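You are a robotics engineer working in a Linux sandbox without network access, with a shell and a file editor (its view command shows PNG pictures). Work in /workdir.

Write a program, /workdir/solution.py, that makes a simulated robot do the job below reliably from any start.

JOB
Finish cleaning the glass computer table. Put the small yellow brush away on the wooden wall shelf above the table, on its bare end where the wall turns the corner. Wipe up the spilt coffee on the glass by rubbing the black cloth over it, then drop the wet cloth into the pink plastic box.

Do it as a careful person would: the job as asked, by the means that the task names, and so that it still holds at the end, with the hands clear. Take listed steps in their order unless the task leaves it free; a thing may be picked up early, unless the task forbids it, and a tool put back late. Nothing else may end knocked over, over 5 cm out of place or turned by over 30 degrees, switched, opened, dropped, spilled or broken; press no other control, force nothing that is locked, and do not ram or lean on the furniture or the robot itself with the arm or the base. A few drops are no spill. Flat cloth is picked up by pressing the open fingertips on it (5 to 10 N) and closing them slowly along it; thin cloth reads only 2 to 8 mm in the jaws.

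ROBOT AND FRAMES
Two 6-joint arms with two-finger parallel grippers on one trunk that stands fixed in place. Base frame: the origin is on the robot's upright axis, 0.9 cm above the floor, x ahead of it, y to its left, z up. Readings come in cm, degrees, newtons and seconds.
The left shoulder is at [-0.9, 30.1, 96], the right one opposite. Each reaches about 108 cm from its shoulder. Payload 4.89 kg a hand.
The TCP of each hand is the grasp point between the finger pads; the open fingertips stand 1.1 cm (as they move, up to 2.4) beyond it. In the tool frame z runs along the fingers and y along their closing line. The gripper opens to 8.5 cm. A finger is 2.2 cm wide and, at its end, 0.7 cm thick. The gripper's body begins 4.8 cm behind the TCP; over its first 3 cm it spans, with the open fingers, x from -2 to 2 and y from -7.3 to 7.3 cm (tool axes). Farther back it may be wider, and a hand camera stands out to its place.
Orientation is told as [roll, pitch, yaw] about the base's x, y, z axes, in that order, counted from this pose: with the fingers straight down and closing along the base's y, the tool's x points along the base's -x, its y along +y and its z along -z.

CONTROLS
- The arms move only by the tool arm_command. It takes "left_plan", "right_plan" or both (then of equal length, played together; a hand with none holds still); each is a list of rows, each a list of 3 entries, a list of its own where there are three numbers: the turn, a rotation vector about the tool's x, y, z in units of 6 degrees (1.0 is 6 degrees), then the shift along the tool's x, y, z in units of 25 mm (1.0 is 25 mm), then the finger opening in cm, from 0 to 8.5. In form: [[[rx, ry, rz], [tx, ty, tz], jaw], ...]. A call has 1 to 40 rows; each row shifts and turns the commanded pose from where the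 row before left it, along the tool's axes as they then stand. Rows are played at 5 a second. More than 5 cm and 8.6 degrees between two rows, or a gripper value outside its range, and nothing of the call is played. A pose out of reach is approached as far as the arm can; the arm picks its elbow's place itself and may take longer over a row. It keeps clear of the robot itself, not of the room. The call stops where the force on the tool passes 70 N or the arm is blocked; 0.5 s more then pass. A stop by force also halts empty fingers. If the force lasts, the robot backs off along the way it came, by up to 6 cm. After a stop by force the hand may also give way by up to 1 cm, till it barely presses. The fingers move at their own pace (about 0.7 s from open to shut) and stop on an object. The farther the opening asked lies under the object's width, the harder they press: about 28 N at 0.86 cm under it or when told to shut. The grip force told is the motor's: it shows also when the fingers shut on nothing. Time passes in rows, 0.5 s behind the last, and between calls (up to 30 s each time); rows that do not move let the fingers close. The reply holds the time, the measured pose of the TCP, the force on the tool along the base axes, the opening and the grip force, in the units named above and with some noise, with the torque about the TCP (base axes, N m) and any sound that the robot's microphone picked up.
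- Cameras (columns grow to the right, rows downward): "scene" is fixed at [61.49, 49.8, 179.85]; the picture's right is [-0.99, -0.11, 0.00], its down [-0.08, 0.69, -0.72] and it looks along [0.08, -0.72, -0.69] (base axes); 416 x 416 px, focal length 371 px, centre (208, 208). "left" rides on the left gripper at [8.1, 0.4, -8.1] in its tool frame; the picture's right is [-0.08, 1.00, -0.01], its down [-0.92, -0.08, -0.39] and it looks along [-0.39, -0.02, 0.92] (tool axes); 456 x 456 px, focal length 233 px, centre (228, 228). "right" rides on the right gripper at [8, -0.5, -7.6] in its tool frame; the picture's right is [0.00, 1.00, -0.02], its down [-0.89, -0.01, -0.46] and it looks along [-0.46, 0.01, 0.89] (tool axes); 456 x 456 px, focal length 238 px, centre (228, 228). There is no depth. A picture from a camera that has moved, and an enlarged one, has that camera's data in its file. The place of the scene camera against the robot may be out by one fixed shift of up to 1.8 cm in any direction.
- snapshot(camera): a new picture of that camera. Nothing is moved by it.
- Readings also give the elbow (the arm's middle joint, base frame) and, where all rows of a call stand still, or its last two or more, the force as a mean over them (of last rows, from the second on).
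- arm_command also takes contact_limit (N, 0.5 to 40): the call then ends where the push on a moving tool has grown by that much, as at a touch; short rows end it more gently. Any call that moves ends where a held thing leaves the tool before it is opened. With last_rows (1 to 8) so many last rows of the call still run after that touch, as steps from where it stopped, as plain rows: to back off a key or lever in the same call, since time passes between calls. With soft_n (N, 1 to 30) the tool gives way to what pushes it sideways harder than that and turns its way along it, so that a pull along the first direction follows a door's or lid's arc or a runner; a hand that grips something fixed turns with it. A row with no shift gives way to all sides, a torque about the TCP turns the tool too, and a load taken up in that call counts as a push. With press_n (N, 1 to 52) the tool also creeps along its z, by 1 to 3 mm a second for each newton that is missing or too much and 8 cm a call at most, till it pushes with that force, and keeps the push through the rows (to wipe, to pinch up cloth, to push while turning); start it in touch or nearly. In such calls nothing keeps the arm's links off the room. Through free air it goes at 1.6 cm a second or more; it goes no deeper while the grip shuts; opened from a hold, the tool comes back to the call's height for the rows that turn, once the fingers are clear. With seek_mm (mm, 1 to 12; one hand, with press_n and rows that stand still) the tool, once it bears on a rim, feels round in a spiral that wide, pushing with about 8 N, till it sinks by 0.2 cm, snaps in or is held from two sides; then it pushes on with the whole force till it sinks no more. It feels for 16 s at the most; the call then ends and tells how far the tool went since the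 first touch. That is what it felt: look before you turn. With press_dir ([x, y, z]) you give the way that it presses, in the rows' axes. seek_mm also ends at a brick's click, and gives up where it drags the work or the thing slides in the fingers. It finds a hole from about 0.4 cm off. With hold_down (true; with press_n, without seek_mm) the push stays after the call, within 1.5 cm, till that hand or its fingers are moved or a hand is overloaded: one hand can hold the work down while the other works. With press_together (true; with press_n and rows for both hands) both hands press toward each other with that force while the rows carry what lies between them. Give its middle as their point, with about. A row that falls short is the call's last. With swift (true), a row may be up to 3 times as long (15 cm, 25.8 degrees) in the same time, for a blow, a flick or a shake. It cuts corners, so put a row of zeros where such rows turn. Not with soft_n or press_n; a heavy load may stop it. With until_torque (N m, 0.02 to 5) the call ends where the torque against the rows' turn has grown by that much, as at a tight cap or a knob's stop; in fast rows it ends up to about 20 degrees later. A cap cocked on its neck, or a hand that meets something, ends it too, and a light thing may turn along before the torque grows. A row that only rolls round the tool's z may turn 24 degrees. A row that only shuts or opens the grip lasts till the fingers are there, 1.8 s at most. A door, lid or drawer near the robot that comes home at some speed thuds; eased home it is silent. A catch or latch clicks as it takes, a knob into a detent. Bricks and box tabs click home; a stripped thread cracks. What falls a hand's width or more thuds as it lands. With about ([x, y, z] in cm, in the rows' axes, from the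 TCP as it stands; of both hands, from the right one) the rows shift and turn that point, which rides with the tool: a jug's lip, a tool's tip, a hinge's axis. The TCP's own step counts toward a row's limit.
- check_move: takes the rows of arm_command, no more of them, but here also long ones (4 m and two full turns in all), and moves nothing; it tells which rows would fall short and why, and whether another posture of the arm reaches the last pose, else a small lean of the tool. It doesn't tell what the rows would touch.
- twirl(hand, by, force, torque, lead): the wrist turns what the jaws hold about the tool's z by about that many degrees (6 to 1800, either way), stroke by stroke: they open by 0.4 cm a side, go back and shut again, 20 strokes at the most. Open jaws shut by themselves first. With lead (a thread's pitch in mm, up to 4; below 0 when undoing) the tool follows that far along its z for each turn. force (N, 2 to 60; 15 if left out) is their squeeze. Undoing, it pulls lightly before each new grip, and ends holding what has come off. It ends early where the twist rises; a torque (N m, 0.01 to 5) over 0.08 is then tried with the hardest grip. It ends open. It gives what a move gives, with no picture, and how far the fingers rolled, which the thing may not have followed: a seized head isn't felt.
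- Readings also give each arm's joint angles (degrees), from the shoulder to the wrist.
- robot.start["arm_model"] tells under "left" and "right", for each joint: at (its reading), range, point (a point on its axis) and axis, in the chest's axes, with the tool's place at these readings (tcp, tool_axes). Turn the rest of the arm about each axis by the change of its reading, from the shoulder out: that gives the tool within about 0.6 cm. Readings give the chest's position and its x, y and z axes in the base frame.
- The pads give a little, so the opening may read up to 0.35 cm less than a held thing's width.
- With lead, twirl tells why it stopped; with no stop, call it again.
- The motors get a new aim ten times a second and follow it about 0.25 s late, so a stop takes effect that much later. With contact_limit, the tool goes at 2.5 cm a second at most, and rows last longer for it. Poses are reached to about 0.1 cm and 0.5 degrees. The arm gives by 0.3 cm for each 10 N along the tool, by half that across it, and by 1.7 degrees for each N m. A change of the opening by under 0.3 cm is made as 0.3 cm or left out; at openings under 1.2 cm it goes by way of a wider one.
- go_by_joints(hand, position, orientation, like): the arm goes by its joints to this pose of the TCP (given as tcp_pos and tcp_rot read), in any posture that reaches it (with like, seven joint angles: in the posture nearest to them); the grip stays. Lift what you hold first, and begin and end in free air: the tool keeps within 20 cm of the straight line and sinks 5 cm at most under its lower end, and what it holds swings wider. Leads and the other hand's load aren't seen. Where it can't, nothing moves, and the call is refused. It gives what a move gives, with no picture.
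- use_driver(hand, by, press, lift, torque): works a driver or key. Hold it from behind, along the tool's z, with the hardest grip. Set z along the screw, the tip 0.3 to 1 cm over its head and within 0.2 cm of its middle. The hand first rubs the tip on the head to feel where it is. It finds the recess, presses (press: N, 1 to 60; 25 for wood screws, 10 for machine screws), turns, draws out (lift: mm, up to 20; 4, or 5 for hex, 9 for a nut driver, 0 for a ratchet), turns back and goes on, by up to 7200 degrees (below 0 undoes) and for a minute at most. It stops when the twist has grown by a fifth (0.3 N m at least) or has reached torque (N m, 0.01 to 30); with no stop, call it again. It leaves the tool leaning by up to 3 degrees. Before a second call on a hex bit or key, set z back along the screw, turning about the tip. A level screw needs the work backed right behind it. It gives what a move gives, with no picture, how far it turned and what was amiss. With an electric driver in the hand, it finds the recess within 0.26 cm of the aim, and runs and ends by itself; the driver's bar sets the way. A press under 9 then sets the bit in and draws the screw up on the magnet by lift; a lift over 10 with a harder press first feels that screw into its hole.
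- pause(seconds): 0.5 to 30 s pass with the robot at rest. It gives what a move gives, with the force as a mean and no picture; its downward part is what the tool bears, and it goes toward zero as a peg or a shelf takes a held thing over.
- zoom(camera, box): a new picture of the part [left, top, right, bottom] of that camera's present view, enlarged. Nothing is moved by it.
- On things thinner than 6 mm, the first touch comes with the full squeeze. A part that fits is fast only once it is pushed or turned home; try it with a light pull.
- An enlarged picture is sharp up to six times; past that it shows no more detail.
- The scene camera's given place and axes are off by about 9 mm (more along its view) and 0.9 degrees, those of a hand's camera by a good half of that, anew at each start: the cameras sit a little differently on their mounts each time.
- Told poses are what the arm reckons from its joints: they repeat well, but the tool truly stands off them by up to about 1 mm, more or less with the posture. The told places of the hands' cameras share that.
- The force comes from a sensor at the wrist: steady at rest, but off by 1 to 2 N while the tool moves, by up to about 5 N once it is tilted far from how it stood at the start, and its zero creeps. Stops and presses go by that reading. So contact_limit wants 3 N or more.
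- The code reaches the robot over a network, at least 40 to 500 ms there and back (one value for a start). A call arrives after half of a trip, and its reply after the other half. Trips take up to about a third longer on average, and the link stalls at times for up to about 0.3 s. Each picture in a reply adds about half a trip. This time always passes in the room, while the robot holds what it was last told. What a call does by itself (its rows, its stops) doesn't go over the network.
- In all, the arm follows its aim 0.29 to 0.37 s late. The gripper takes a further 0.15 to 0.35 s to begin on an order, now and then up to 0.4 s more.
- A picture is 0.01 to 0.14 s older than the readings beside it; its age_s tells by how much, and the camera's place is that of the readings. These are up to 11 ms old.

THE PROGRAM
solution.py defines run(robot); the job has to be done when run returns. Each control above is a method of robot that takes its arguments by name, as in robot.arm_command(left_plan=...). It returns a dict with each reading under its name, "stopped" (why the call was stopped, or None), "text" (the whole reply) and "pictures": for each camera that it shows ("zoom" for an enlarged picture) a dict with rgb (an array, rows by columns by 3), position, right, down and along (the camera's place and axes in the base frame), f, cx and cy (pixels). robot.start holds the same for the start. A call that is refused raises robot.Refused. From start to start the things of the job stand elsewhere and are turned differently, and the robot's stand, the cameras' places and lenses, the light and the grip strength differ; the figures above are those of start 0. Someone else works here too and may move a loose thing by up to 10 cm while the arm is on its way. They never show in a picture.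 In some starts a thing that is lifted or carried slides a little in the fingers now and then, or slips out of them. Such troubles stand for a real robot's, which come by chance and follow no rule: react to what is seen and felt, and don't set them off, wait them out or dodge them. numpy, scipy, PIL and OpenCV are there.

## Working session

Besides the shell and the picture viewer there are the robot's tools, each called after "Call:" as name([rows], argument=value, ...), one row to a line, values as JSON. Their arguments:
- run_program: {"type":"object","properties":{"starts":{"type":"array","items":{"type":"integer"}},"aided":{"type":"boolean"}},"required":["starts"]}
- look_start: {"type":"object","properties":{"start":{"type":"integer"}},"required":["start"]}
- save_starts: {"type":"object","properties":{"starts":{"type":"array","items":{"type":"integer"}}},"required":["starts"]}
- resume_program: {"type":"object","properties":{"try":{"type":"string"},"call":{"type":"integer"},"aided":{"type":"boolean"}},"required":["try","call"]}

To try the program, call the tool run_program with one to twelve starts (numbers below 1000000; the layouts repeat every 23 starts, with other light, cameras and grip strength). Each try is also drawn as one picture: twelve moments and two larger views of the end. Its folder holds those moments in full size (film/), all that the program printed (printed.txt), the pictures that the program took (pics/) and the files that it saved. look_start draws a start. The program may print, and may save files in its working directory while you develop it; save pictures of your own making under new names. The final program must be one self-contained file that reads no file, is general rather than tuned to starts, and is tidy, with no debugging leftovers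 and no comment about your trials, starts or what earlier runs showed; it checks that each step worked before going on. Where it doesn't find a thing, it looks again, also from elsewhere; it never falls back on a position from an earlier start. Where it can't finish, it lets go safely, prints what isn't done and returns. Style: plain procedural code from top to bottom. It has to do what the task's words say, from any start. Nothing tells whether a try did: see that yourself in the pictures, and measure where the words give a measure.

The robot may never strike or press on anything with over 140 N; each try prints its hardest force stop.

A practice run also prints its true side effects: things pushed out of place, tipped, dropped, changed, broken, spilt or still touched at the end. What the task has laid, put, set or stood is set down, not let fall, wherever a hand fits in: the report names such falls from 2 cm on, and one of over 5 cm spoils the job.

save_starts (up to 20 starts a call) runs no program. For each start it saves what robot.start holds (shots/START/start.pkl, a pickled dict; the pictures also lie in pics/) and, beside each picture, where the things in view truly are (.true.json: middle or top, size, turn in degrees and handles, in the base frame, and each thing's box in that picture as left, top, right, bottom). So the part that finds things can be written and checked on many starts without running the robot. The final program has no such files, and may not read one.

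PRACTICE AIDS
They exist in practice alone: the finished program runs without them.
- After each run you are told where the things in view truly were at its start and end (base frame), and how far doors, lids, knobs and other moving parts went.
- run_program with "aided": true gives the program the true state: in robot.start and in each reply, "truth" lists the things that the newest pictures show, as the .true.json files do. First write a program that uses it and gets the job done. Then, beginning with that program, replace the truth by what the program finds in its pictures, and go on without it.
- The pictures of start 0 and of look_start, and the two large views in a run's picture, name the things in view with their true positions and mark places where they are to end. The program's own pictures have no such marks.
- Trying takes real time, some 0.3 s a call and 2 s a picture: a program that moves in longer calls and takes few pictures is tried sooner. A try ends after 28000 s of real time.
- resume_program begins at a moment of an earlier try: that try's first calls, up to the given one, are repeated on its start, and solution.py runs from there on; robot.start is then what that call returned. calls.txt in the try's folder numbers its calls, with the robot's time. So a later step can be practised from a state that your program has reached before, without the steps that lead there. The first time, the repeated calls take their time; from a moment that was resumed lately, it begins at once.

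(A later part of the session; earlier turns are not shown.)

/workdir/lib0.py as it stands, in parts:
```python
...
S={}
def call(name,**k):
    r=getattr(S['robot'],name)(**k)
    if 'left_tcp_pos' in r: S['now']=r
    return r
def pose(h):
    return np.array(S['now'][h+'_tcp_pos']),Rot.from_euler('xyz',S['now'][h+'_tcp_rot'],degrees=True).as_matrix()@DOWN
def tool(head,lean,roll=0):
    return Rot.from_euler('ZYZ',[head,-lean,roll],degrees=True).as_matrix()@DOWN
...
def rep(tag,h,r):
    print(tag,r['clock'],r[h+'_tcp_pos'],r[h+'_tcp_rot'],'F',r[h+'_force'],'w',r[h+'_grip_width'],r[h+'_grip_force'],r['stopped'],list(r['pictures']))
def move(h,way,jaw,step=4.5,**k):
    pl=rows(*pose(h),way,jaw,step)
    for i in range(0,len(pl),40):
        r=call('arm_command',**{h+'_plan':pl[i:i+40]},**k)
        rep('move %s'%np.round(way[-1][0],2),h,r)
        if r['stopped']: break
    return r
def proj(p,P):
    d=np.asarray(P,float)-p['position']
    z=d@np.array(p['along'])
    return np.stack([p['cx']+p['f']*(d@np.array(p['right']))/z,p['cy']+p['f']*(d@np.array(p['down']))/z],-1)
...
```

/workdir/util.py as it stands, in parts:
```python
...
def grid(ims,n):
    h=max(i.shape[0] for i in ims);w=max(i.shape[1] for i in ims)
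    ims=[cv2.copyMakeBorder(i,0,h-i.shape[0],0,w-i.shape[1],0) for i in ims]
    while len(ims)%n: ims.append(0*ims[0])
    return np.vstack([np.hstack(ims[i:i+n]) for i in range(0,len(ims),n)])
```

```bash
cd /workdir; cd runs/003_start0; ls . pics; cat calls.txt | cut -c1-200; grep -v -E '^(right_|chest|left_(joint|elbow|moment|tcp|grip))' printed.txt | cut -c1-330 | head -40; cd /workdir; cat > mont.py <<'E'
import sys,glob,cv2
from util import grid
n=int(sys.argv[1]);sz=int(sys.argv[2]);ims=[]
for f in sys.argv[3:]:
    im=cv2.imread(f);im=cv2.resize(im,(sz,int(sz*im.shape[0]/im.shape[1])),interpolation=cv2.INTER_AREA)
    im=(255*(im/255.)**.7).astype('uint8')
    cv2.putText(im,f.split('/')[1][:16]+' '+f.split('/')[-1][:-4],(3,14),0,.45,(0,255,255));ims.append(im)
cv2.imwrite('pics/m.png',grid(ims,n))
E
python3 mont.py 3 450 runs/003_start0/pics/*zoom*.png
```

```text
.:
calls.txt
film
film.png
pics
printed.txt
solution.py

pics:
000_left.json
000_left.png
000_right.json
000_right.png
000_scene.json
000_scene.png
005_zoom.json
005_zoom.png
008_zoom.json
008_zoom.png
010_zoom.json
010_zoom.png
014_zoom.json
014_zoom.png
017_zoom.json
017_zoom.png
019_zoom.json
019_zoom.png
1 3.2 s arm_command
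2 5.1 s arm_command
3 7.0 s arm_command
4 7.2 s zoom
5 17.6 s arm_command
6 17.8 s zoom
7 19.6 s arm_command
8 19.8 s zoom
9 21.6 s arm_command
10 27.6 s arm_command
11 27.7 s zoom
12 33.9 s arm_command
13 34.1 s zoom
14 36.4 s arm_command
15 36.6 s zoom
move [77.5 -8.9 99.1] 3.2 [77.42, -8.95, 99.2] [0.2, -0.1, -19.9] F [-0.2, -0.8, 0.7] w 8.52 0.0 None []
clock: 3.2
left_force: [-0.2, -0.8, 0.7]
left joints allow a turn about the tool's z of: [180.0, -160.0]
['stopped', 'text', 'clock', 'left_tcp_pos', 'left_tcp_rot', 'left_force', 'left_moment', 'left_grip_width', 'left_grip_force', 'left_joint angles', 'left_elbow', 'right_tcp_pos', 'right_tcp_rot', 'right_force', 'right_moment', 'right_grip_width', 'right_grip_force', 'right_joint angles', 'right_elbow', "left joints allow a turn
move [77.5 -8.9 77.1] 5.1 [77.46, -8.88, 77.06] [-0.2, 0.2, -19.9] F [0.5, 0.2, 0.7] w 6.05 0.1 None []
move [77.5 -8.9 73.1] 7.0 [77.51, -8.92, 76.09] [-0.2, 0.2, -19.9] F [-0.6, -0.8, 2.2] w 6.05 0.0 stopped in row 6 (left hand): the force on the tool changed by as much as was asked; the commanded pose now lies on the row's line, as far along as the tool got []
clock: 7.0
left_force: [-0.6, -0.8, 2.2]
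left joints allow a turn about the tool's z of: [180.0, -160.0]
stopped in row 6 (left hand): the force on the tool changed by as much as was asked; the commanded pose now lies on the row's line, as far along as the tool got
3.47 times; it has an f, cx and cy of its own {'position': array([ 61.49,  49.8 , 179.85]), 'right': array([-0.9938, -0.1116,  0.    ]), 'down': array([-0.0774,  0.6896, -0.72  ]), 'along': array([ 0.0804, -0.7155, -0.694 ]), 'f': 1287.3, 'cx': 318.9, 'cy': -121.3, 'age_s': 0.028} (416, 416, 3) ['stopped', 'text', '3.47 times; i
close 17.6 [77.57, -9.0, 76.61] [-0.3, -0.1, -20.1] F [-1.2, 0.6, 7.6] w 0.24 4.1 None []
clock: 17.6
left_force: [-1.2, 0.6, 7.6]
left_mean force: [-0.43, -0.22, 7.33]
left joints allow a turn about the tool's z of: [180.0, -160.0]
move [77.5 -8.9 92.1] 19.6 [77.41, -8.92, 91.71] [0.1, 0.1, -20.1] F [0.0, -0.8, -0.4] w 0.24 4.1 None []
[{'name': 'small yellow brush', 'centre': [65.7, 4.8, 74.7], 'size': [12.2, 1.2, 1.2], 'yaw': 152.0, 'tilt': 0, 'foot_top_z': [74.1, 75.3]}, {'name': 'wooden wall shelf', 'top': [65.7, -44.1, 115.2], 'size': [28.0, 24.0], 'yaw': 173.0}, {'name': 'black cleaning cloth', 'centre': [77.4, -9.6, 88.0], 'corners': [[81.4, -14.8, 89.0
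move [ 71.36 -22.63  86.1 ] 21.6 [71.41, -22.63, 86.12] [0.2, -19.8, -45.0] F [-1.7, -1.3, -0.6] w 0.24 4.2 None []
move [ 71.36 -22.63  75.1 ] 27.6 [71.43, -22.57, 76.86] [-0.3, -20.2, -45.0] F [-0.9, -1.4, 1.4] w 0.24 4.1 stopped in row 26 (left hand): the force on the tool changed by as much as was asked; the commanded pose now lies on the row's line, as far along as the tool got []
move [ 74.41 -22.94  76.86] 33.9 [74.33, -22.92, 76.89] [-0.1, -19.8, -45.0] F [-1.7, -1.3, 1.4] w 0.24 4.4 None []
clock: 33.9
left_force: [-1.7, -1.3, 1.4]
left joints allow a turn about the tool's z of: [160.0, -180.0]
move [77.5 -8.9 94.1] 36.4 [77.45, -8.91, 94.1] [0.0, -20.3, -45.0] F [-1.8, -1.6, 0.0] w 0.24 4.2 None []
```

View /workdir/pics/m.png

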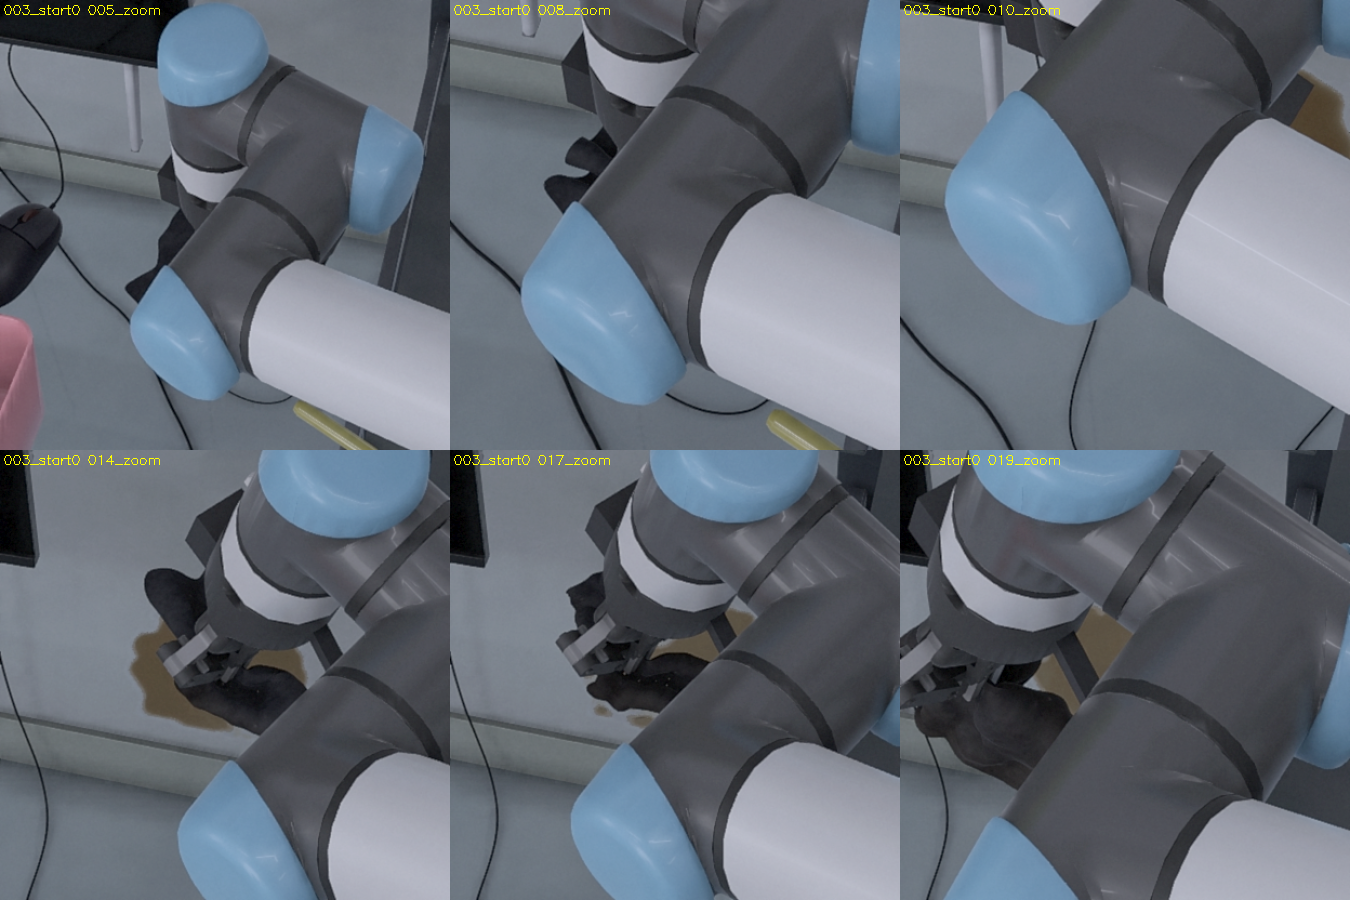

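View /workdir/runs/003_start0/film.png

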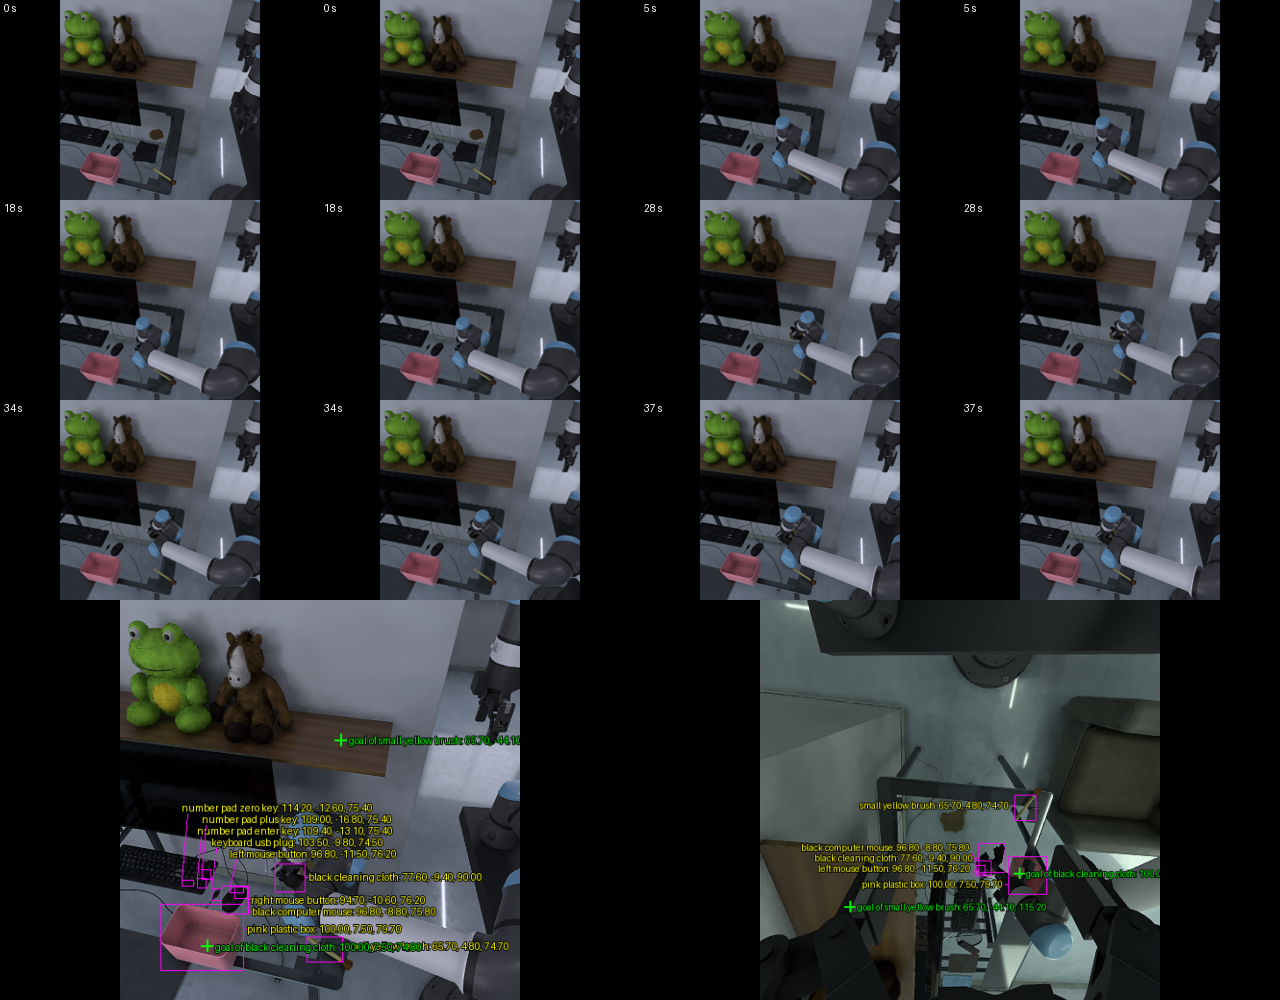

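```bash
cd /workdir; cat > e2.py <<'E'
def zr(P,r=38,cam='right'):
    if cam not in S: S[cam]=call('snapshot',camera=cam)['pictures'][cam]
    u,v=proj(S[cam],P)
    return call('zoom',camera=cam,box=[int(u-r),int(v-r),int(u+r),int(v+r)])
def run(robot):
    S['robot']=robot;S['now']=robot.start;h='left'
    call('pause',seconds=.5)
    a=np.radians(-7);o=np.array([65.7,-44.1,115.2]);M=Rot.from_euler('z',a).as_matrix()
    pud=o+M@[4.5,20.5,-41.1];c=o+M@[7,38,-41]
    zr(pud)
    R=tool(-45,25)
    for k in range(3):
        s=pud+M@[-5,5,0]
        move(h,[(s+UP*12,R),(s+UP*4,R)],0)
        move(h,[(s+UP*1,R)],0,step=.4,contact_limit=4)
        z=pose(h)[0][2]-pud[2]
        way=[]
        for i,y in enumerate([5,2.5,0,-2.5,-5]):
            for x in [-5,4][::1 if i%2==0 else -1]: way.append((pud+M@[x,y,z],R))
        move(h,way,0,step=2,press_n=7)
        print(S['now']['text'][-200:])
        zr(pud)
        move(h,[(pose(h)[0]+UP*7+M@[0,3,0],R),(c+UP*15,R)],0)
        zr(pud)
    call('snapshot',camera='left')
E
cat lib0.py e2.py > solution.py
```

```text
(no output)
```

Call:
resume_program(try="003_start0", call=14)

```text
start 0: the program ran to its end; ended at 82 s after 22 calls; force stops 0; side effects: black cloth is still touched; picture: runs/004_start0/film.png
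truly, at the start (base frame, cm): small yellow brush middle [65.7, 4.8, 74.7], turned 152.0 degrees; wooden wall shelf top [65.7, -44.1, 115.2], turned 173.0 degrees; black cleaning cloth middle [77.5, -8.9, 74.1], its own corners [[84.9, -2.2, 74.3], [70.4, -1.8, 74.2], [69.6, -15.0, 74.3], [82.7, -17.2, 74.1]], 100% lying open; pink plastic box middle [100.0, 7.5, 79.7], turned -97.0 degrees
truly, at the end (base frame, cm): small yellow brush middle [65.7, 4.8, 74.7], turned 152.0 degrees; wooden wall shelf top [65.7, -44.1, 115.2], turned 173.0 degrees; black cleaning cloth middle [77.6, -7.8, 85.1], its own corners [[80.1, -9.0, 84.2], [74.5, -4.1, 80.7], [75.6, -5.2, 80.6], [76.5, -9.6, 82.3]], 20% lying open; pink plastic box middle [100.0, 7.5, 79.7], turned -97.0 degrees; right mouse button middle [94.7, -10.6, 76.2], turned to -0.0 degrees (shut 0.0, open 2.0); mouse scroll wheel middle [95.7, -11.3, 76.1], turned to 0.0 degrees (shut 0.0, open 360.0); left mouse button middle [96.8, -11.5, 76.2], turned to -0.0 degrees (shut 0.0, open 2.0); black computer mouse middle [96.8, -8.8, 75.8], turned 155.0 degrees; keyboard usb plug middle [103.5, -9.8, 74.5], turned 164.0 degrees; number pad enter key middle [109.4, -13.1, 75.4], slid to -0.0 (shut 0.0, open 0.2); number pad plus key middle [109.0, -16.8, 75.4], slid to -0.0 (shut 0.0, open 0.2); number pad minus key middle [108.7, -19.7, 75.4], slid to -0.0 (shut 0.0, open 0.2); number pad point key middle [111.4, -12.3, 75.4], slid to -0.0 (shut 0.0, open 0.2); number pad three key middle [111.2, -14.2, 75.4], slid to -0.0 (shut 0.0, open 0.2); number pad six key middle [111.0, -16.1, 75.4], slid to -0.0 (shut 0.0, open 0.2); number pad nine key middle [110.8, -18.0, 75.4], slid to -0.0 (shut 0.0, open 0.2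)
truly, parts that move: right mouse button turns from 0 (shut) to 2 (open) degrees: -0 at the start, -0 to -0 on the way, -0 at the end; left mouse button turns from 0 (shut) to 2 (open) degrees: -0 at the start, -0 to -0 on the way, -0 at the end; number pad enter key slides from 0 (shut) to 2 (open) mm: -0 at the start, -0 to -0 on the way, -0 at the end; number pad plus key slides from 0 (shut) to 2 (open) mm: -0 at the start, -0 to -0 on the way, -0 at the end; number pad zero key slides from 0 (shut) to 2 (open) mm: -0 at the start, -0 to -0 on the way, -0 at the end; backslash key slides from 0 (shut) to 2 (open) mm: -0 at the start, -0 to -0 on the way, -0 at the end; enter key slides from 0 (shut) to 2 (open) mm: -0 at the start, -0 to -0 on the way, -0 at the end; backspace key slides from 0 (shut) to 2 (open) mm: -0 at the start, -0 to -0 on the way, -0 at the end
move [ 68.31 -18.73  78.1 ] 40.2 [68.32, -18.74, 78.16] [-0.1, -25.0, -44.9] F [-1.9, -1.2, -0.5] w 0.24 4.7 None []
move [ 68.31 -18.73  75.1 ] 42.2 [68.37, -18.74, 76.89] [-0.1, -25.0, -44.9] F [-1.5, -2.0, 1.1] w 0.24 4.0 stopped in row 6 (left hand): the force on the tool changed by as much as was asked; the commanded pose now lies on the row's line, as far along as the tool got []
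move [ 76.03 -29.75  76.89] 49.8 [75.89, -29.63, 77.24] [0.3, -25.0, -45.1] F [-1.7, -1.9, 0.0] w 0.24 4.2 None []
elbow: [-3.28, -43.9, 137.41]
left joints allow a turn about the tool's z of: [160.0, -180.0]
chest position: [-0.0, 0.01, 96.01]
chest axes: [[1.0, 0.0, -0.0001], [0.0, 1.0, 0.0], [0.0001, 0.0, 1.0]]
move [77.28 -7.24 89.2 ] 52.4 [77.31, -7.25, 89.12] [-0.1, -25.1, -44.9] F [-1.5, -1.7, 0.2] w 0.24 4.4 None []
move [ 68.31 -18.73  78.1 ] 54.7 [68.25, -18.72, 78.15] [-0.1, -25.0, -44.9] F [-1.9, -1.3, 0.2] w 0.24 3.9 None []
move [ 68.31 -18.73  75.1 ] 56.6 [68.27, -18.72, 76.91] [0.0, -25.0, -45.0] F [-1.2, -1.4, 1.5] w 0.24 4.2 stopped in row 6 (left hand): the force on the tool changed by as much as was asked; the commanded pose now lies on the row's line, as far along as the tool got []
move [ 76.03 -29.75  76.91] 64.3 [75.87, -29.56, 77.43] [-0.1, -24.9, -44.9] F [-1.5, -0.8, -0.1] w 0.24 4.9 None []
elbow: [-3.28, -43.9, 137.41]
left joints allow a turn about the tool's z of: [160.0, -180.0]
chest position: [-0.0, 0.01, 96.01]
chest axes: [[1.0, 0.0, -0.0001], [0.0, 1.0, 0.0], [0.0001, 0.0, 1.0]]
move [77.28 -7.24 89.2 ] 66.9 [77.26, -7.29, 89.18] [-0.1, -25.1, -44.9] F [-0.7, -1.2, -0.3] w 0.24 4.3 None []
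move [ 68.31 -18.73  78.1 ] 69.2 [68.33, -18.7, 78.12] [0.1, -24.8, -45.4] F [-1.8, -1.2, -0.3] w 0.24 4.2 None []
move [ 68.31 -18.73  75.1 ] 71.1 [68.35, -18.69, 76.9] [0.1, -24.8, -45.3] F [-1.1, -1.6, 1.0] w 0.24 4.9 stopped in row 6 (left hand): the force on the tool changed by as much as was asked; the commanded pose now lies on the row's line, as far along as the tool got []
move [ 76.03 -29.75  76.9 ] 78.8 [75.98, -29.6, 77.26] [0.1, -25.3, -44.8] F [-1.7, -1.7, -0.1] w 0.24 4.1 None []
elbow: [-3.28, -43.9, 137.41]
left joints allow a turn about the tool's z of: [160.0, -180.0]
chest position: [-0.0, 0.01, 96.01]
chest axes: [[1.0, 0.0, -0.0001], [0.0, 1.0, 0.0], [0.0001, 0.0, 1.0]]
move [77.28 -7.24 89.2 ] 81.3 [77.17, -7.3, 89.17] [0.0, -25.0, -44.8] F [-2.1, -1.4, -0.1] w 0.24 3.8 None []
```

```bash
cd /workdir; python3 mont.py 4 360 $(ls runs/004_start0/pics/*.png | tail -8)
```

```text
(no output)
```

View /workdir/pics/m.png

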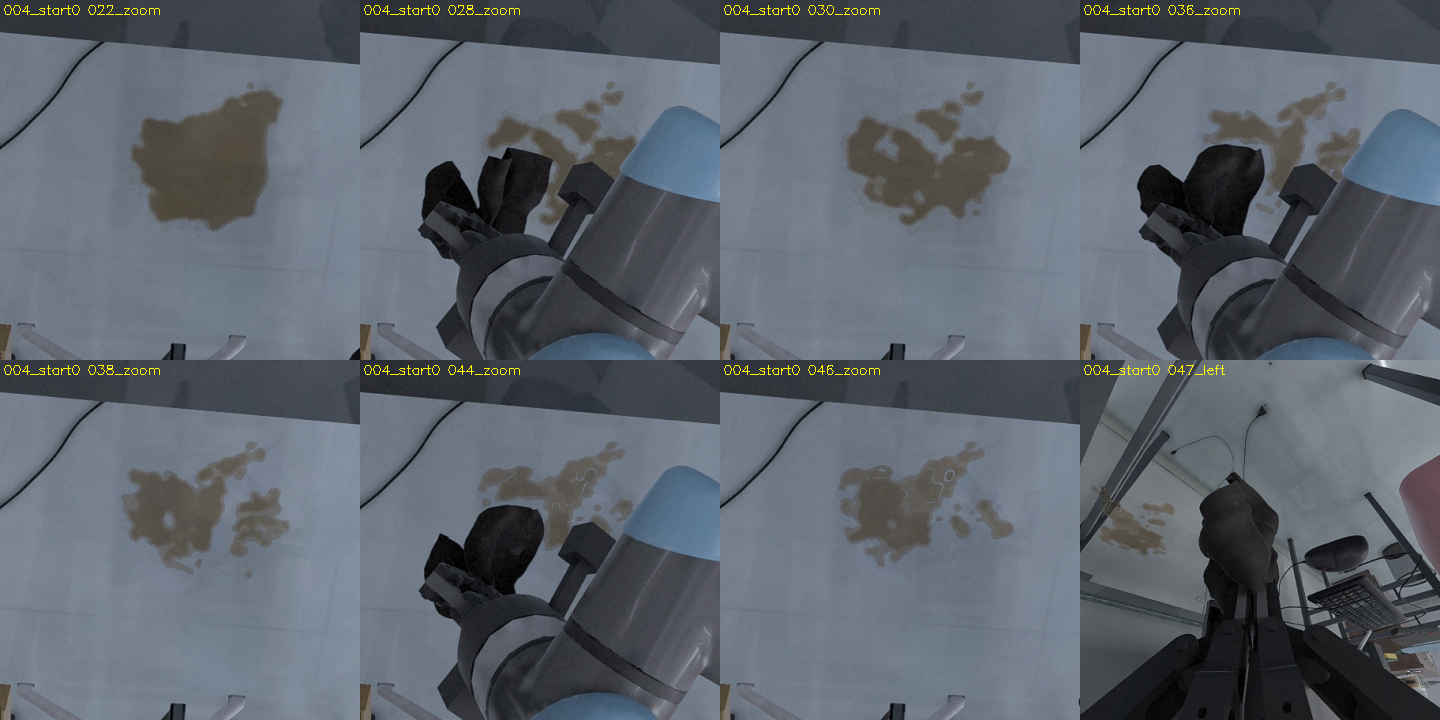

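```bash
cd /workdir; cat > e3.py <<'E'
def zr(P,r=50,cam='right'):
    if cam not in S: S[cam]=call('snapshot',camera=cam)['pictures'][cam]
    u,v=proj(S[cam],P)
    return call('zoom',camera=cam,box=[int(u-r),int(v-r),int(u+r),int(v+r)])
def run(robot):
    S['robot']=robot;S['now']=robot.start;h='left';Z=[0,0,0]
    T={t['name']:t for t in robot.start['truth']}
    c=np.array(T['black cleaning cloth']['centre'])
    sh=T['wooden wall shelf'];yaw=sh['yaw']%360-180
    o=np.array(sh['top']);M=Rot.from_euler('z',yaw,degrees=True).as_matrix()
    mode={7:'slow',2:'flat',5:'hard',3:'blot'}[round(yaw)];print(mode)
    pud=o+M@[4.5,20.5,-41.1]
    move('right',[(pud+M@[-30,0,48],tool(yaw,0))],8.5)
    zr(pud)
    R=tool(-40,15)
    g=c+M@[0,-3,0] if mode=='flat' else c
    move(h,[(g+UP*25,R),(g+UP*3,R)],6)
    move(h,[(g-UP*1,R)],6,step=.3,contact_limit=4)
    if mode=='flat':
        z=pose(h)[0][2]-pud[2];e=pud+M@[0,-3,z]
        move(h,[(pose(h)[0],R)]*3+[(e,R)],6,step=.6,press_n=7);zr(pud)
        move(h,[(e+M@[2*np.sin(a),2*np.cos(a),0],R) for a in np.arange(0,38)*.4],6,step=1,press_n=7);zr(pud)
        move(h,[(c+UP*z+M@[0,2,0],R)],6,step=.6,press_n=7);zr(pud)
    call('arm_command',left_plan=[[Z,Z,6]]*2+[[Z,Z,j] for j in np.linspace(5,0,6)]+[[Z,Z,0]]*1,press_n=7);rep('close',h,S['now'])
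    move(h,[(c+UP*14,R)],0);zr(pud)
    if mode=='flat': return
    for k in range(1 if mode=='slow' else 2):
        s=pud+M@[-5,5,0]*(mode!='blot')
        move(h,[(s+UP*12,R),(s+UP*4,R)],0)
        move(h,[(s+UP*1,R)],0,step=.4,contact_limit=4)
        z=pose(h)[0][2]-pud[2]
        way=[]
        for i,y in enumerate([5,2.5,0,-2.5,-5]):
            for x in [-5,4][::1 if i%2==0 else -1]: way.append((pud+M@[x,y,z],R))
        if mode=='blot': move(h,[(pose(h)[0],R)]*40,0,press_n=7)
        if mode=='slow': move(h,way,0,step=.45,press_n=7)
        if mode=='hard': move(h,[way[0]]*4+way,0,step=2,press_n=20)
        zr(pud)
        move(h,[(pose(h)[0]+UP*9+M@[0,1,0],R),(c+UP*15,R)],0)
        zr(pud)
E
cat lib0.py e3.py > solution.py
```

```text
(no output)
```

Call:
run_program(starts=[18,13,1,3], aided=true)

```text
start 18: the program ran to its end; ended at 54 s after 17 calls; force stops 0; side effects: black cloth is still touched; picture: runs/005_start18/film.png
truly, at the start (base frame, cm): small yellow brush middle [76.5, 19.4, 76.2], turned -19.0 degrees; wooden wall shelf top [75.4, -28.6, 116.7], turned -173.0 degrees; black cleaning cloth middle [78.6, 8.4, 75.6], its own corners [[84.4, 16.6, 75.6], [70.1, 13.7, 75.6], [72.4, 0.6, 75.8], [85.7, 1.5, 75.6]], 100% lying open; pink plastic box middle [96.7, 29.6, 81.2], turned -83.0 degrees
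truly, at the end (base frame, cm): small yellow brush middle [76.5, 19.4, 76.2], turned -19.0 degrees; wooden wall shelf top [75.4, -28.6, 116.7], turned -173.0 degrees; black cleaning cloth middle [78.8, 8.5, 85.6], its own corners [[77.2, 8.7, 80.8], [75.2, 11.0, 81.9], [77.9, 6.2, 81.7], [81.8, 7.9, 82.8]], 19% lying open; pink plastic box middle [96.7, 29.6, 81.2], turned -83.0 degrees; black computer mouse middle [95.8, 5.7, 77.3], turned -142.0 degrees; right mouse button middle [96.5, 3.1, 77.7], turned to -0.0 degrees (shut 0.0, open 2.0); mouse scroll wheel middle [97.5, 3.6, 77.6], turned to 0.0 degrees (shut 0.0, open 360.0); left mouse button middle [98.3, 4.5, 77.7], turned to -0.0 degrees (shut 0.0, open 2.0); keyboard usb plug middle [107.0, 5.7, 76.0], turned -128.0 degrees; number pad enter key middle [110.7, 11.8, 76.9], slid to -0.0 (shut 0.0, open 0.2); number pad plus key middle [111.2, 8.0, 76.9], slid to -0.0 (shut 0.0, open 0.2); number pad point key middle [112.4, 13.0, 76.9], slid to -0.0 (shut 0.0, open 0.2); right shift key middle [120.4, 12.1, 76.9], slid to -0.0 (shut 0.0, open 0.2)
truly, parts that move: right mouse button turns from 0 (shut) to 2 (open) degrees: -0 at the start, -0 to -0 on the way, -0 at the end; mouse scroll wheel turns from 0 (shut) to 360 (open) degrees: 0 at the start, 0 to 0 on the way, 0 at the end; left mouse button turns from 0 (shut) to 2 (open) degrees: -0 at the start, -0 to -0 on the way, -0 at the end; number pad enter key slides from 0 (shut) to 2 (open) mm: -0 at the start, -0 to -0 on the way, -0 at the end; number pad plus key slides from 0 (shut) to 2 (open) mm: -0 at the start, -0 to -0 on the way, -0 at the end; number pad point key slides from 0 (shut) to 2 (open) mm: -0 at the start, -0 to -0 on the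 way, -0 at the end; right shift key slides from 0 (shut) to 2 (open) mm: -0 at the start, -0 to -0 on the way, -0 at the end
slow
move [ 47.59 -11.36 123.6 ] 1.5 [47.61, -11.35, 123.56] [0.0, 0.0, 6.8] F [-0.7, -0.4, 0.6] w 8.53 0.0 None []
move [78.6  8.4 78.6] 6.2 [78.6, 8.38, 78.61] [0.0, -15.0, -40.0] F [-0.8, -0.6, 0.6] w 6.05 0.1 None []
move [78.6  8.4 74.6] 8.0 [78.61, 8.38, 77.78] [0.0, -14.9, -40.0] F [-0.1, -0.2, 1.4] w 6.05 0.1 stopped in row 6 (left hand): the force on the tool changed by as much as was asked; the commanded pose now lies on the row's line, as far along as the tool got []
close 16.9 [78.65, 8.41, 78.28] [0.3, -15.3, -40.1] F [0.7, -1.7, 7.3] w 0.23 11.7 None []
move [78.6  8.4 89.6] 18.2 [78.6, 8.45, 89.1] [-0.1, -14.7, -39.9] F [-0.1, -0.4, 0.0] w 0.21 11.5 None []
move [71.8  -3.35 79.6 ] 20.6 [71.8, -3.39, 79.66] [-0.4, -15.0, -39.9] F [-0.2, -1.2, -0.1] w 0.21 11.0 None []
move [71.8  -3.35 76.6 ] 22.4 [71.82, -3.36, 78.43] [-0.2, -15.0, -39.9] F [-0.6, -0.3, 1.5] w 0.21 11.9 stopped in row 6 (left hand): the force on the tool changed by as much as was asked; the commanded pose now lies on the row's line, as far along as the tool got []
move [ 81.95 -12.18  78.43] 31.2 [76.16, -5.43, 78.36] [0.4, -15.2, -40.0] F [2.9, -0.1, 8.8] w 0.21 11.4 None []
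move [ 81.95 -12.18  78.43] 39.9 [81.74, -9.14, 78.38] [0.3, -14.8, -40.0] F [-0.9, 0.9, 5.1] w 0.21 10.9 None []
move [ 81.95 -12.18  78.43] 48.7 [78.18, -12.63, 78.37] [0.2, -14.8, -40.0] F [-2.3, -1.5, 4.4] w 0.21 11.0 None []
move [ 81.95 -12.18  78.43] 51.2 [81.97, -12.12, 78.39] [0.2, -14.8, -40.0] F [-1.5, -0.5, 3.9] w 0.21 11.2 None []
move [78.6  8.4 90.6] 53.8 [78.64, 8.4, 90.3] [-0.2, -15.4, -39.9] F [-0.1, -0.5, 0.1] w 0.21 11.4 None []

start 13: the program ran to its end; ended at 58 s after 14 calls; force stops 0; side effects: black cloth is still touched; picture: runs/005_start13/film.png
truly, at the start (base frame, cm): small yellow brush middle [69.3, 16.1, 75.4], turned -174.0 degrees; wooden wall shelf top [72.6, -31.9, 115.9], turned -178.0 degrees; black cleaning cloth middle [78.5, 4.8, 74.8], its own corners [[84.8, 12.5, 75.0], [70.4, 10.6, 74.9], [71.7, -2.6, 75.0], [85.1, -2.6, 74.8]], 100% lying open; pink plastic box middle [98.1, 24.5, 79.9], turned -88.0 degrees
truly, at the end (base frame, cm): small yellow brush middle [69.3, 16.1, 75.4], turned -174.0 degrees; wooden wall shelf top [72.6, -31.9, 115.9], turned -178.0 degrees; black cleaning cloth middle [78.3, 5.3, 83.5], its own corners [[82.1, 7.5, 78.3], [73.9, 7.3, 79.2], [75.6, 3.2, 83.0], [80.5, 2.3, 80.3]], 25% lying open; pink plastic box middle [98.1, 24.5, 79.9], turned -88.0 degrees; right mouse button middle [98.7, 9.8, 76.9], turned to -0.0 degrees (shut 0.0, open 2.0); left mouse button middle [100.4, 8.3, 76.9], turned to -0.0 degrees (shut 0.0, open 2.0); black computer mouse middle [101.1, 11.0, 76.5], turned 141.0 degrees; keyboard usb plug middle [107.3, 9.7, 75.2], turned -178.0 degrees; number pad enter key middle [110.7, 5.8, 76.1], slid to -0.0 (shut 0.0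, open 0.2); number pad plus key middle [110.9, 2.0, 76.1], slid to -0.0 (shut 0.0, open 0.2); number pad minus key middle [111.1, -0.9, 76.1], slid to -0.0 (shut 0.0, open 0.2); number pad point key middle [112.6, 6.8, 76.1], slid to -0.0 (shut 0.0, open 0.2); number pad three key middle [112.7, 4.9, 76.1], slid to -0.0 (shut 0.0, open 0.2); number pad six key middle [112.8, 3.0, 76.1], slid to -0.0 (shut 0.0, open 0.2); number pad nine key middle [112.9, 1.1, 76.1], slid to -0.0 (shut 0.0, open 0.2); number pad times key middle [113.0, -0.8, 76.1], slid to -0.0 (shut 0.0, open 0.2)
truly, parts that move: right mouse button turns from 0 (shut) to 2 (open) degrees: -0 at the start, -0 to -0 on the way, -0 at the end; left mouse button turns from 0 (shut) to 2 (open) degrees: -0 at the start, -0 to -0 on the way, -0 at the end; number pad plus key slides from 0 (shut) to 2 (open) mm: -0 at the start, -0 to -0 on the way, -0 at the end; number pad enter key slides from 0 (shut) to 2 (open) mm: -0 at the start, -0 to -0 on the way, -0 at the end; number pad minus key slides from 0 (shut) to 2 (open) mm: -0 at the start, -0 to -0 on the way, -0 at the end; number pad six key slides from 0 (shut) to 2 (open) mm: -0 at the start, -0 to -0 on the way, -0 at the end; number pad three key slides from 0 (shut) to 2 (open) mm: -0 at the start, -0 to -0 on the way, -0 at the end; number pad nine key slides from 0 (shut) to 2 (open) mm: -0 at the start, -0 to -0 on the way, -0 at the end
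flat
move [ 46.4 -12.3 122.8] 1.8 [46.35, -12.31, 122.82] [-0.1, -0.1, 1.8] F [-0.2, -0.1, 0.2] w 8.51 0.0 None []
move [78.6  1.8 77.8] 6.9 [78.59, 1.69, 77.79] [0.0, -15.0, -40.2] F [-0.2, -0.2, 0.2] w 6.05 0.2 None []
move [78.6  1.8 73.8] 8.8 [78.56, 1.81, 76.89] [0.0, -14.9, -40.2] F [-0.2, -0.3, 1.7] w 6.05 0.4 stopped in row 5 (left hand): the force on the tool changed by as much as was asked; the commanded pose now lies on the row's line, as far along as the tool got []
move [ 76.49 -14.25  76.89] 15.6 [76.51, -14.37, 76.87] [0.2, -15.0, -39.7] F [0.0, 1.7, 5.2] w 6.05 1.2 None []
move [ 78.11 -15.43  76.89] 24.8 [77.92, -15.4, 76.86] [-0.2, -15.0, -40.0] F [0.4, 1.1, 3.1] w 6.05 1.0 None []
move [78.43  6.8  76.89] 33.6 [78.82, 6.52, 76.85] [-0.3, -15.5, -40.0] F [-0.8, -3.6, 10.4] w 6.08 2.7 None []
close 56.4 [78.69, 6.78, 77.38] [0.4, -15.2, -40.0] F [-0.3, -0.9, 7.0] w 0.29 30.2 None []
move [78.5  4.8 88.8] 57.9 [78.5, 4.87, 88.44] [0.0, -14.7, -39.9] F [-0.4, -0.2, -0.4] w 0.29 29.5 None []

start 1: the program ran to its end; ended at 53 s after 20 calls; force stops 0; side effects: black cloth is still touched; picture: runs/005_start1/film.png
truly, at the start (base frame, cm): small yellow brush middle [64.6, 18.5, 75.4], turned -60.0 degrees; wooden wall shelf top [75.6, -32.8, 115.9], turned -175.0 degrees; black cleaning cloth middle [79.8, 4.1, 74.9], its own corners [[85.8, 12.1, 75.0], [71.5, 9.6, 74.9], [73.4, -3.6, 75.1], [86.7, -3.0, 74.9]], 100% lying open; pink plastic box middle [98.6, 24.7, 79.9], turned -85.0 degrees
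truly, at the end (base frame, cm): small yellow brush middle [64.6, 18.5, 75.4], turned -60.0 degrees; wooden wall shelf top [75.6, -32.8, 115.9], turned -175.0 degrees; black cleaning cloth middle [79.9, 4.1, 84.5], its own corners [[80.2, 4.4, 79.6], [76.0, 5.1, 80.9], [78.5, 3.3, 80.7], [82.7, 1.9, 81.5]], 18% lying open; pink plastic box middle [98.6, 24.7, 79.9], turned -85.0 degrees; right mouse button middle [99.4, 3.0, 76.9], turned to -0.0 degrees (shut 0.0, open 2.0); black computer mouse middle [100.0, 5.6, 76.5], turned -168.0 degrees; left mouse button middle [101.6, 3.4, 76.9], turned to -0.0 degrees (shut 0.0, open 2.0); keyboard usb plug middle [109.3, 0.9, 75.2], turned -167.0 degrees; number pad enter key middle [112.0, 6.5, 76.2], slid to -0.0 (shut 0.0, open 0.2); number pad plus key middle [112.3, 2.8, 76.2], slid to -0.0 (shut 0.0, open 0.2); number pad zero key middle [116.6, 8.0, 76.2], slid to -0.0 (shut 0.0, open 0.2); backslash key middle [120.9, 2.6, 76.2], slid to -0.0 (shut 0.0, open 0.2); enter key middle [121.4, 4.6, 76.2], slid to -0.0 (shut 0.0, open 0.2); backspace key middle [121.5, 0.8, 76.2], slid to -0.0 (shut 0.0, open 0.2); right shift key middle [121.7, 6.5, 76.2], slid to -0.0 (shut 0.0, open 0.2)
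truly, parts that move: right mouse button turns from 0 (shut) to 2 (open) degrees: -0 at the start, -0 to -0 on the way, -0 at the end; left mouse button turns from 0 (shut) to 2 (open) degrees: -0 at the start, -0 to -0 on the way, -0 at the end; number pad enter key slides from 0 (shut) to 2 (open) mm: -0 at the start, -0 to -0 on the way, -0 at the end; number pad plus key slides from 0 (shut) to 2 (open) mm: -0 at the start, -0 to -0 on the way, -0 at the end; number pad zero key slides from 0 (shut) to 2 (open) mm: -0 at the start, -0 to -0 on the way, -0 at the end; backslash key slides from 0 (shut) to 2 (open) mm: -0 at the start, -0 to -0 on the way, -0 at the end; enter key slides from 0 (shut) to 2 (open) mm: -0 at the start, -0 to -0 on the way, -0 at the end; backspace key slides from 0 (shut) to 2 (open) mm: -0 at the start, -0 to -0 on the way, -0 at the end
hard
move [ 48.41 -14.6  122.8 ] 1.7 [48.44, -14.59, 122.73] [0.2, 0.3, 4.9] F [-0.2, 0.0, -0.5] w 8.53 0.0 None []
move [79.8  4.1 77.9] 6.3 [79.77, 4.16, 77.89] [0.0, -15.0, -39.9] F [0.6, -0.8, 0.1] w 6.04 0.0 None []
move [79.8  4.1 73.9] 8.0 [79.82, 4.14, 77.0] [0.1, -15.0, -39.9] F [0.7, -0.7, 0.9] w 6.04 0.8 stopped in row 5 (left hand): the force on the tool changed by as much as was asked; the commanded pose now lies on the row's line, as far along as the tool got []
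close 21.9 [79.83, 4.13, 77.5] [0.2, -15.2, -40.0] F [0.1, -1.2, 8.0] w 0.2 29.3 None []
move [79.8  4.1 88.9] 23.2 [79.81, 4.17, 88.5] [-0.3, -14.6, -39.8] F [0.7, -0.9, -0.7] w 0.2 29.6 None []
move [72.88 -7.44 78.8 ] 25.3 [72.86, -7.53, 78.75] [0.1, -15.1, -40.0] F [0.7, -0.6, 0.0] w 0.2 29.3 None []
move [72.88 -7.44 75.8 ] 27.0 [72.93, -7.48, 77.64] [0.1, -15.1, -40.0] F [0.8, -1.1, 1.5] w 0.2 29.5 stopped in row 6 (left hand): the force on the tool changed by as much as was asked; the commanded pose now lies on the row's line, as far along as the tool got []
move [ 82.72 -16.62  77.64] 35.3 [82.69, -16.79, 77.55] [0.0, -15.2, -40.0] F [-3.3, -1.1, 11.5] w 0.2 29.5 None []
move [79.8  4.1 89.9] 37.8 [80.01, 4.19, 89.24] [0.0, -14.9, -40.0] F [0.6, -0.8, -0.7] w 0.2 29.2 None []
move [72.88 -7.44 78.8 ] 39.9 [72.82, -7.44, 78.78] [0.1, -14.7, -40.0] F [0.4, -0.7, 0.0] w 0.2 29.0 None []
move [72.88 -7.44 75.8 ] 41.6 [72.87, -7.46, 77.68] [0.1, -14.7, -40.0] F [0.1, -0.4, 1.4] w 0.2 29.6 stopped in row 6 (left hand): the force on the tool changed by as much as was asked; the commanded pose now lies on the row's line, as far along as the tool got []
move [ 82.72 -16.62  77.68] 50.1 [82.72, -16.82, 77.63] [-0.1, -15.5, -40.3] F [-3.2, -1.0, 11.5] w 0.2 29.4 None []
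move [79.8  4.1 89.9] 52.5 [79.84, 4.2, 89.22] [-0.1, -15.1, -39.7] F [1.2, -1.5, -0.6] w 0.2 29.7 None []

start 3: the program ran to its end; ended at 59 s after 20 calls; force stops 0; side effects: black cloth is still touched; black cloth was laid on the spill, not wiped over it; picture: runs/005_start3/film.png
truly, at the start (base frame, cm): small yellow brush middle [63.7, 17.8, 75.8], turned 15.0 degrees; wooden wall shelf top [72.3, -36.8, 116.2], turned -177.0 degrees; black cleaning cloth middle [77.7, 0.0, 75.2], its own corners [[83.9, 7.9, 75.4], [69.5, 5.7, 75.2], [71.0, -7.4, 75.4], [84.3, -7.3, 75.2]], 100% lying open; pink plastic box middle [97.0, 20.1, 80.3], turned -87.0 degrees
truly, at the end (base frame, cm): small yellow brush middle [63.7, 17.8, 75.8], turned 15.0 degrees; wooden wall shelf top [72.3, -36.8, 116.2], turned -177.0 degrees; black cleaning cloth middle [78.3, -0.3, 84.9], its own corners [[78.2, -1.0, 80.9], [75.0, -0.1, 80.6], [77.7, -1.3, 80.8], [80.9, -0.6, 82.6]], 16% lying open; pink plastic box middle [97.0, 20.1, 80.3], turned -87.0 degrees; black computer mouse middle [94.9, 5.0, 76.9], turned -97.0 degrees; right mouse button middle [97.2, 3.5, 77.3], turned to -0.0 degrees (shut 0.0, open 2.0); left mouse button middle [97.5, 5.8, 77.3], turned to -0.0 degrees (shut 0.0, open 2.0); keyboard usb plug middle [104.9, 3.6, 75.5], turned 166.0 degrees; number pad enter key middle [109.9, 1.5, 76.5], slid to -0.0 (shut 0.0, open 0.2); number pad plus key middle [110.1, -2.3, 76.5], slid to -0.0 (shut 0.0, open 0.2); number pad zero key middle [114.6, 2.8, 76.5], slid to -0.0 (shut 0.0, open 0.2); right arrow key middle [117.8, 3.0, 76.5], slid to -0.0 (shut 0.0, open 0.2); backslash key middle [118.7, -2.6, 76.5], slid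 to -0.0 (shut 0.0, open 0.2); enter key middle [119.2, -0.7, 76.5], slid to -0.0 (shut 0.0, open 0.2); backspace key middle [119.3, -4.5, 76.5], slid to -0.0 (shut 0.0, open 0.2); right shift key middle [119.6, 1.3, 76.5], slid to -0.0 (shut 0.0, open 0.2)
truly, parts that move: right mouse button turns from 0 (shut) to 2 (open) degrees: -0 at the start, -0 to -0 on the way, -0 at the end; left mouse button turns from 0 (shut) to 2 (open) degrees: -0 at the start, -0 to -0 on the way, -0 at the end; number pad enter key slides from 0 (shut) to 2 (open) mm: -0 at the start, -0 to -0 on the way, -0 at the end; number pad plus key slides from 0 (shut) to 2 (open) mm: -0 at the start, -0 to -0 on the way, -0 at the end; number pad zero key slides from 0 (shut) to 2 (open) mm: -0 at the start, -0 to -0 on the way, -0 at the end; right arrow key slides from 0 (shut) to 2 (open) mm: -0 at the start, -0 to -0 on the way, -0 at the end; backslash key slides from 0 (shut) to 2 (open) mm: -0 at the start, -0 to -0 on the way, -0 at the end; enter key slides from 0 (shut) to 2 (open) mm: -0 at the start, -0 to -0 on the way, -0 at the end
blot
move [ 45.76 -17.66 123.1 ] 1.5 [45.76, -17.67, 123.04] [0.0, 0.1, 3.0] F [0.9, -0.9, 0.1] w 8.53 0.1 None []
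move [77.7  0.  78.2] 6.0 [77.7, -0.01, 78.25] [0.2, -15.0, -39.9] F [-0.5, 0.0, 0.3] w 6.05 0.1 None []
move [77.7  0.  74.2] 7.8 [77.68, -0.01, 77.35] [0.1, -15.0, -39.9] F [-1.2, 0.2, 1.6] w 6.05 0.0 stopped in row 6 (left hand): the force on the tool changed by as much as was asked; the commanded pose now lies on the row's line, as far along as the tool got []
close 25.8 [77.72, -0.09, 77.83] [-0.1, -15.4, -40.0] F [-1.7, 1.1, 8.4] w 0.22 29.3 None []
move [77.7  0.  89.2] 27.1 [77.66, 0.03, 88.69] [0.2, -14.6, -40.0] F [-0.3, -0.4, -0.4] w 0.22 29.4 None []
move [ 75.72 -16.09  79.1 ] 29.3 [75.67, -16.12, 79.18] [-0.1, -15.2, -40.0] F [-0.6, -0.1, 0.4] w 0.22 29.5 None []
move [ 75.72 -16.09  76.1 ] 31.1 [75.72, -16.08, 77.95] [-0.1, -15.1, -40.0] F [-0.3, 0.2, 2.5] w 0.22 29.6 stopped in row 6 (left hand): the force on the tool changed by as much as was asked; the commanded pose now lies on the row's line, as far along as the tool got []
move [ 75.72 -16.08  77.95] 39.9 [75.76, -16.1, 77.91] [-0.1, -15.2, -40.0] F [-1.5, 0.8, 6.0] w 0.22 29.3 None []
move [77.7  0.  90.2] 43.1 [77.77, -0.19, 89.95] [0.1, -14.6, -40.0] F [-1.0, 0.4, -0.3] w 0.22 29.3 None []
move [ 75.72 -16.09  79.1 ] 46.1 [75.75, -16.01, 79.06] [0.2, -14.9, -40.1] F [-0.1, 0.4, 0.3] w 0.22 29.7 None []
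move [ 75.72 -16.09  76.1 ] 47.9 [75.78, -16.1, 78.09] [-0.2, -15.2, -40.0] F [0.0, 0.8, 2.1] w 0.22 29.1 stopped in row 6 (left hand): the force on the tool changed by as much as was asked; the commanded pose now lies on the row's line, as far along as the tool got []
move [ 75.78 -16.1   78.09] 56.7 [75.78, -16.16, 78.02] [0.3, -15.0, -40.1] F [-0.7, 1.7, 6.0] w 0.22 29.6 None []
move [77.7  0.  90.2] 59.0 [77.74, 0.02, 89.83] [-0.3, -15.2, -40.0] F [-0.3, 0.0, 0.1] w 0.22 29.1 None []
```

```bash
cd /workdir; f(){ ls runs/005_start$1/pics/*zoom.png | sed -n "$2"; }; python3 mont.py 4 340 $(f 18 '1,4p') $(f 13 '2,5p') $(f 1 '3,6p') $(f 3 '3,6p')
```

```text
(no output)
```

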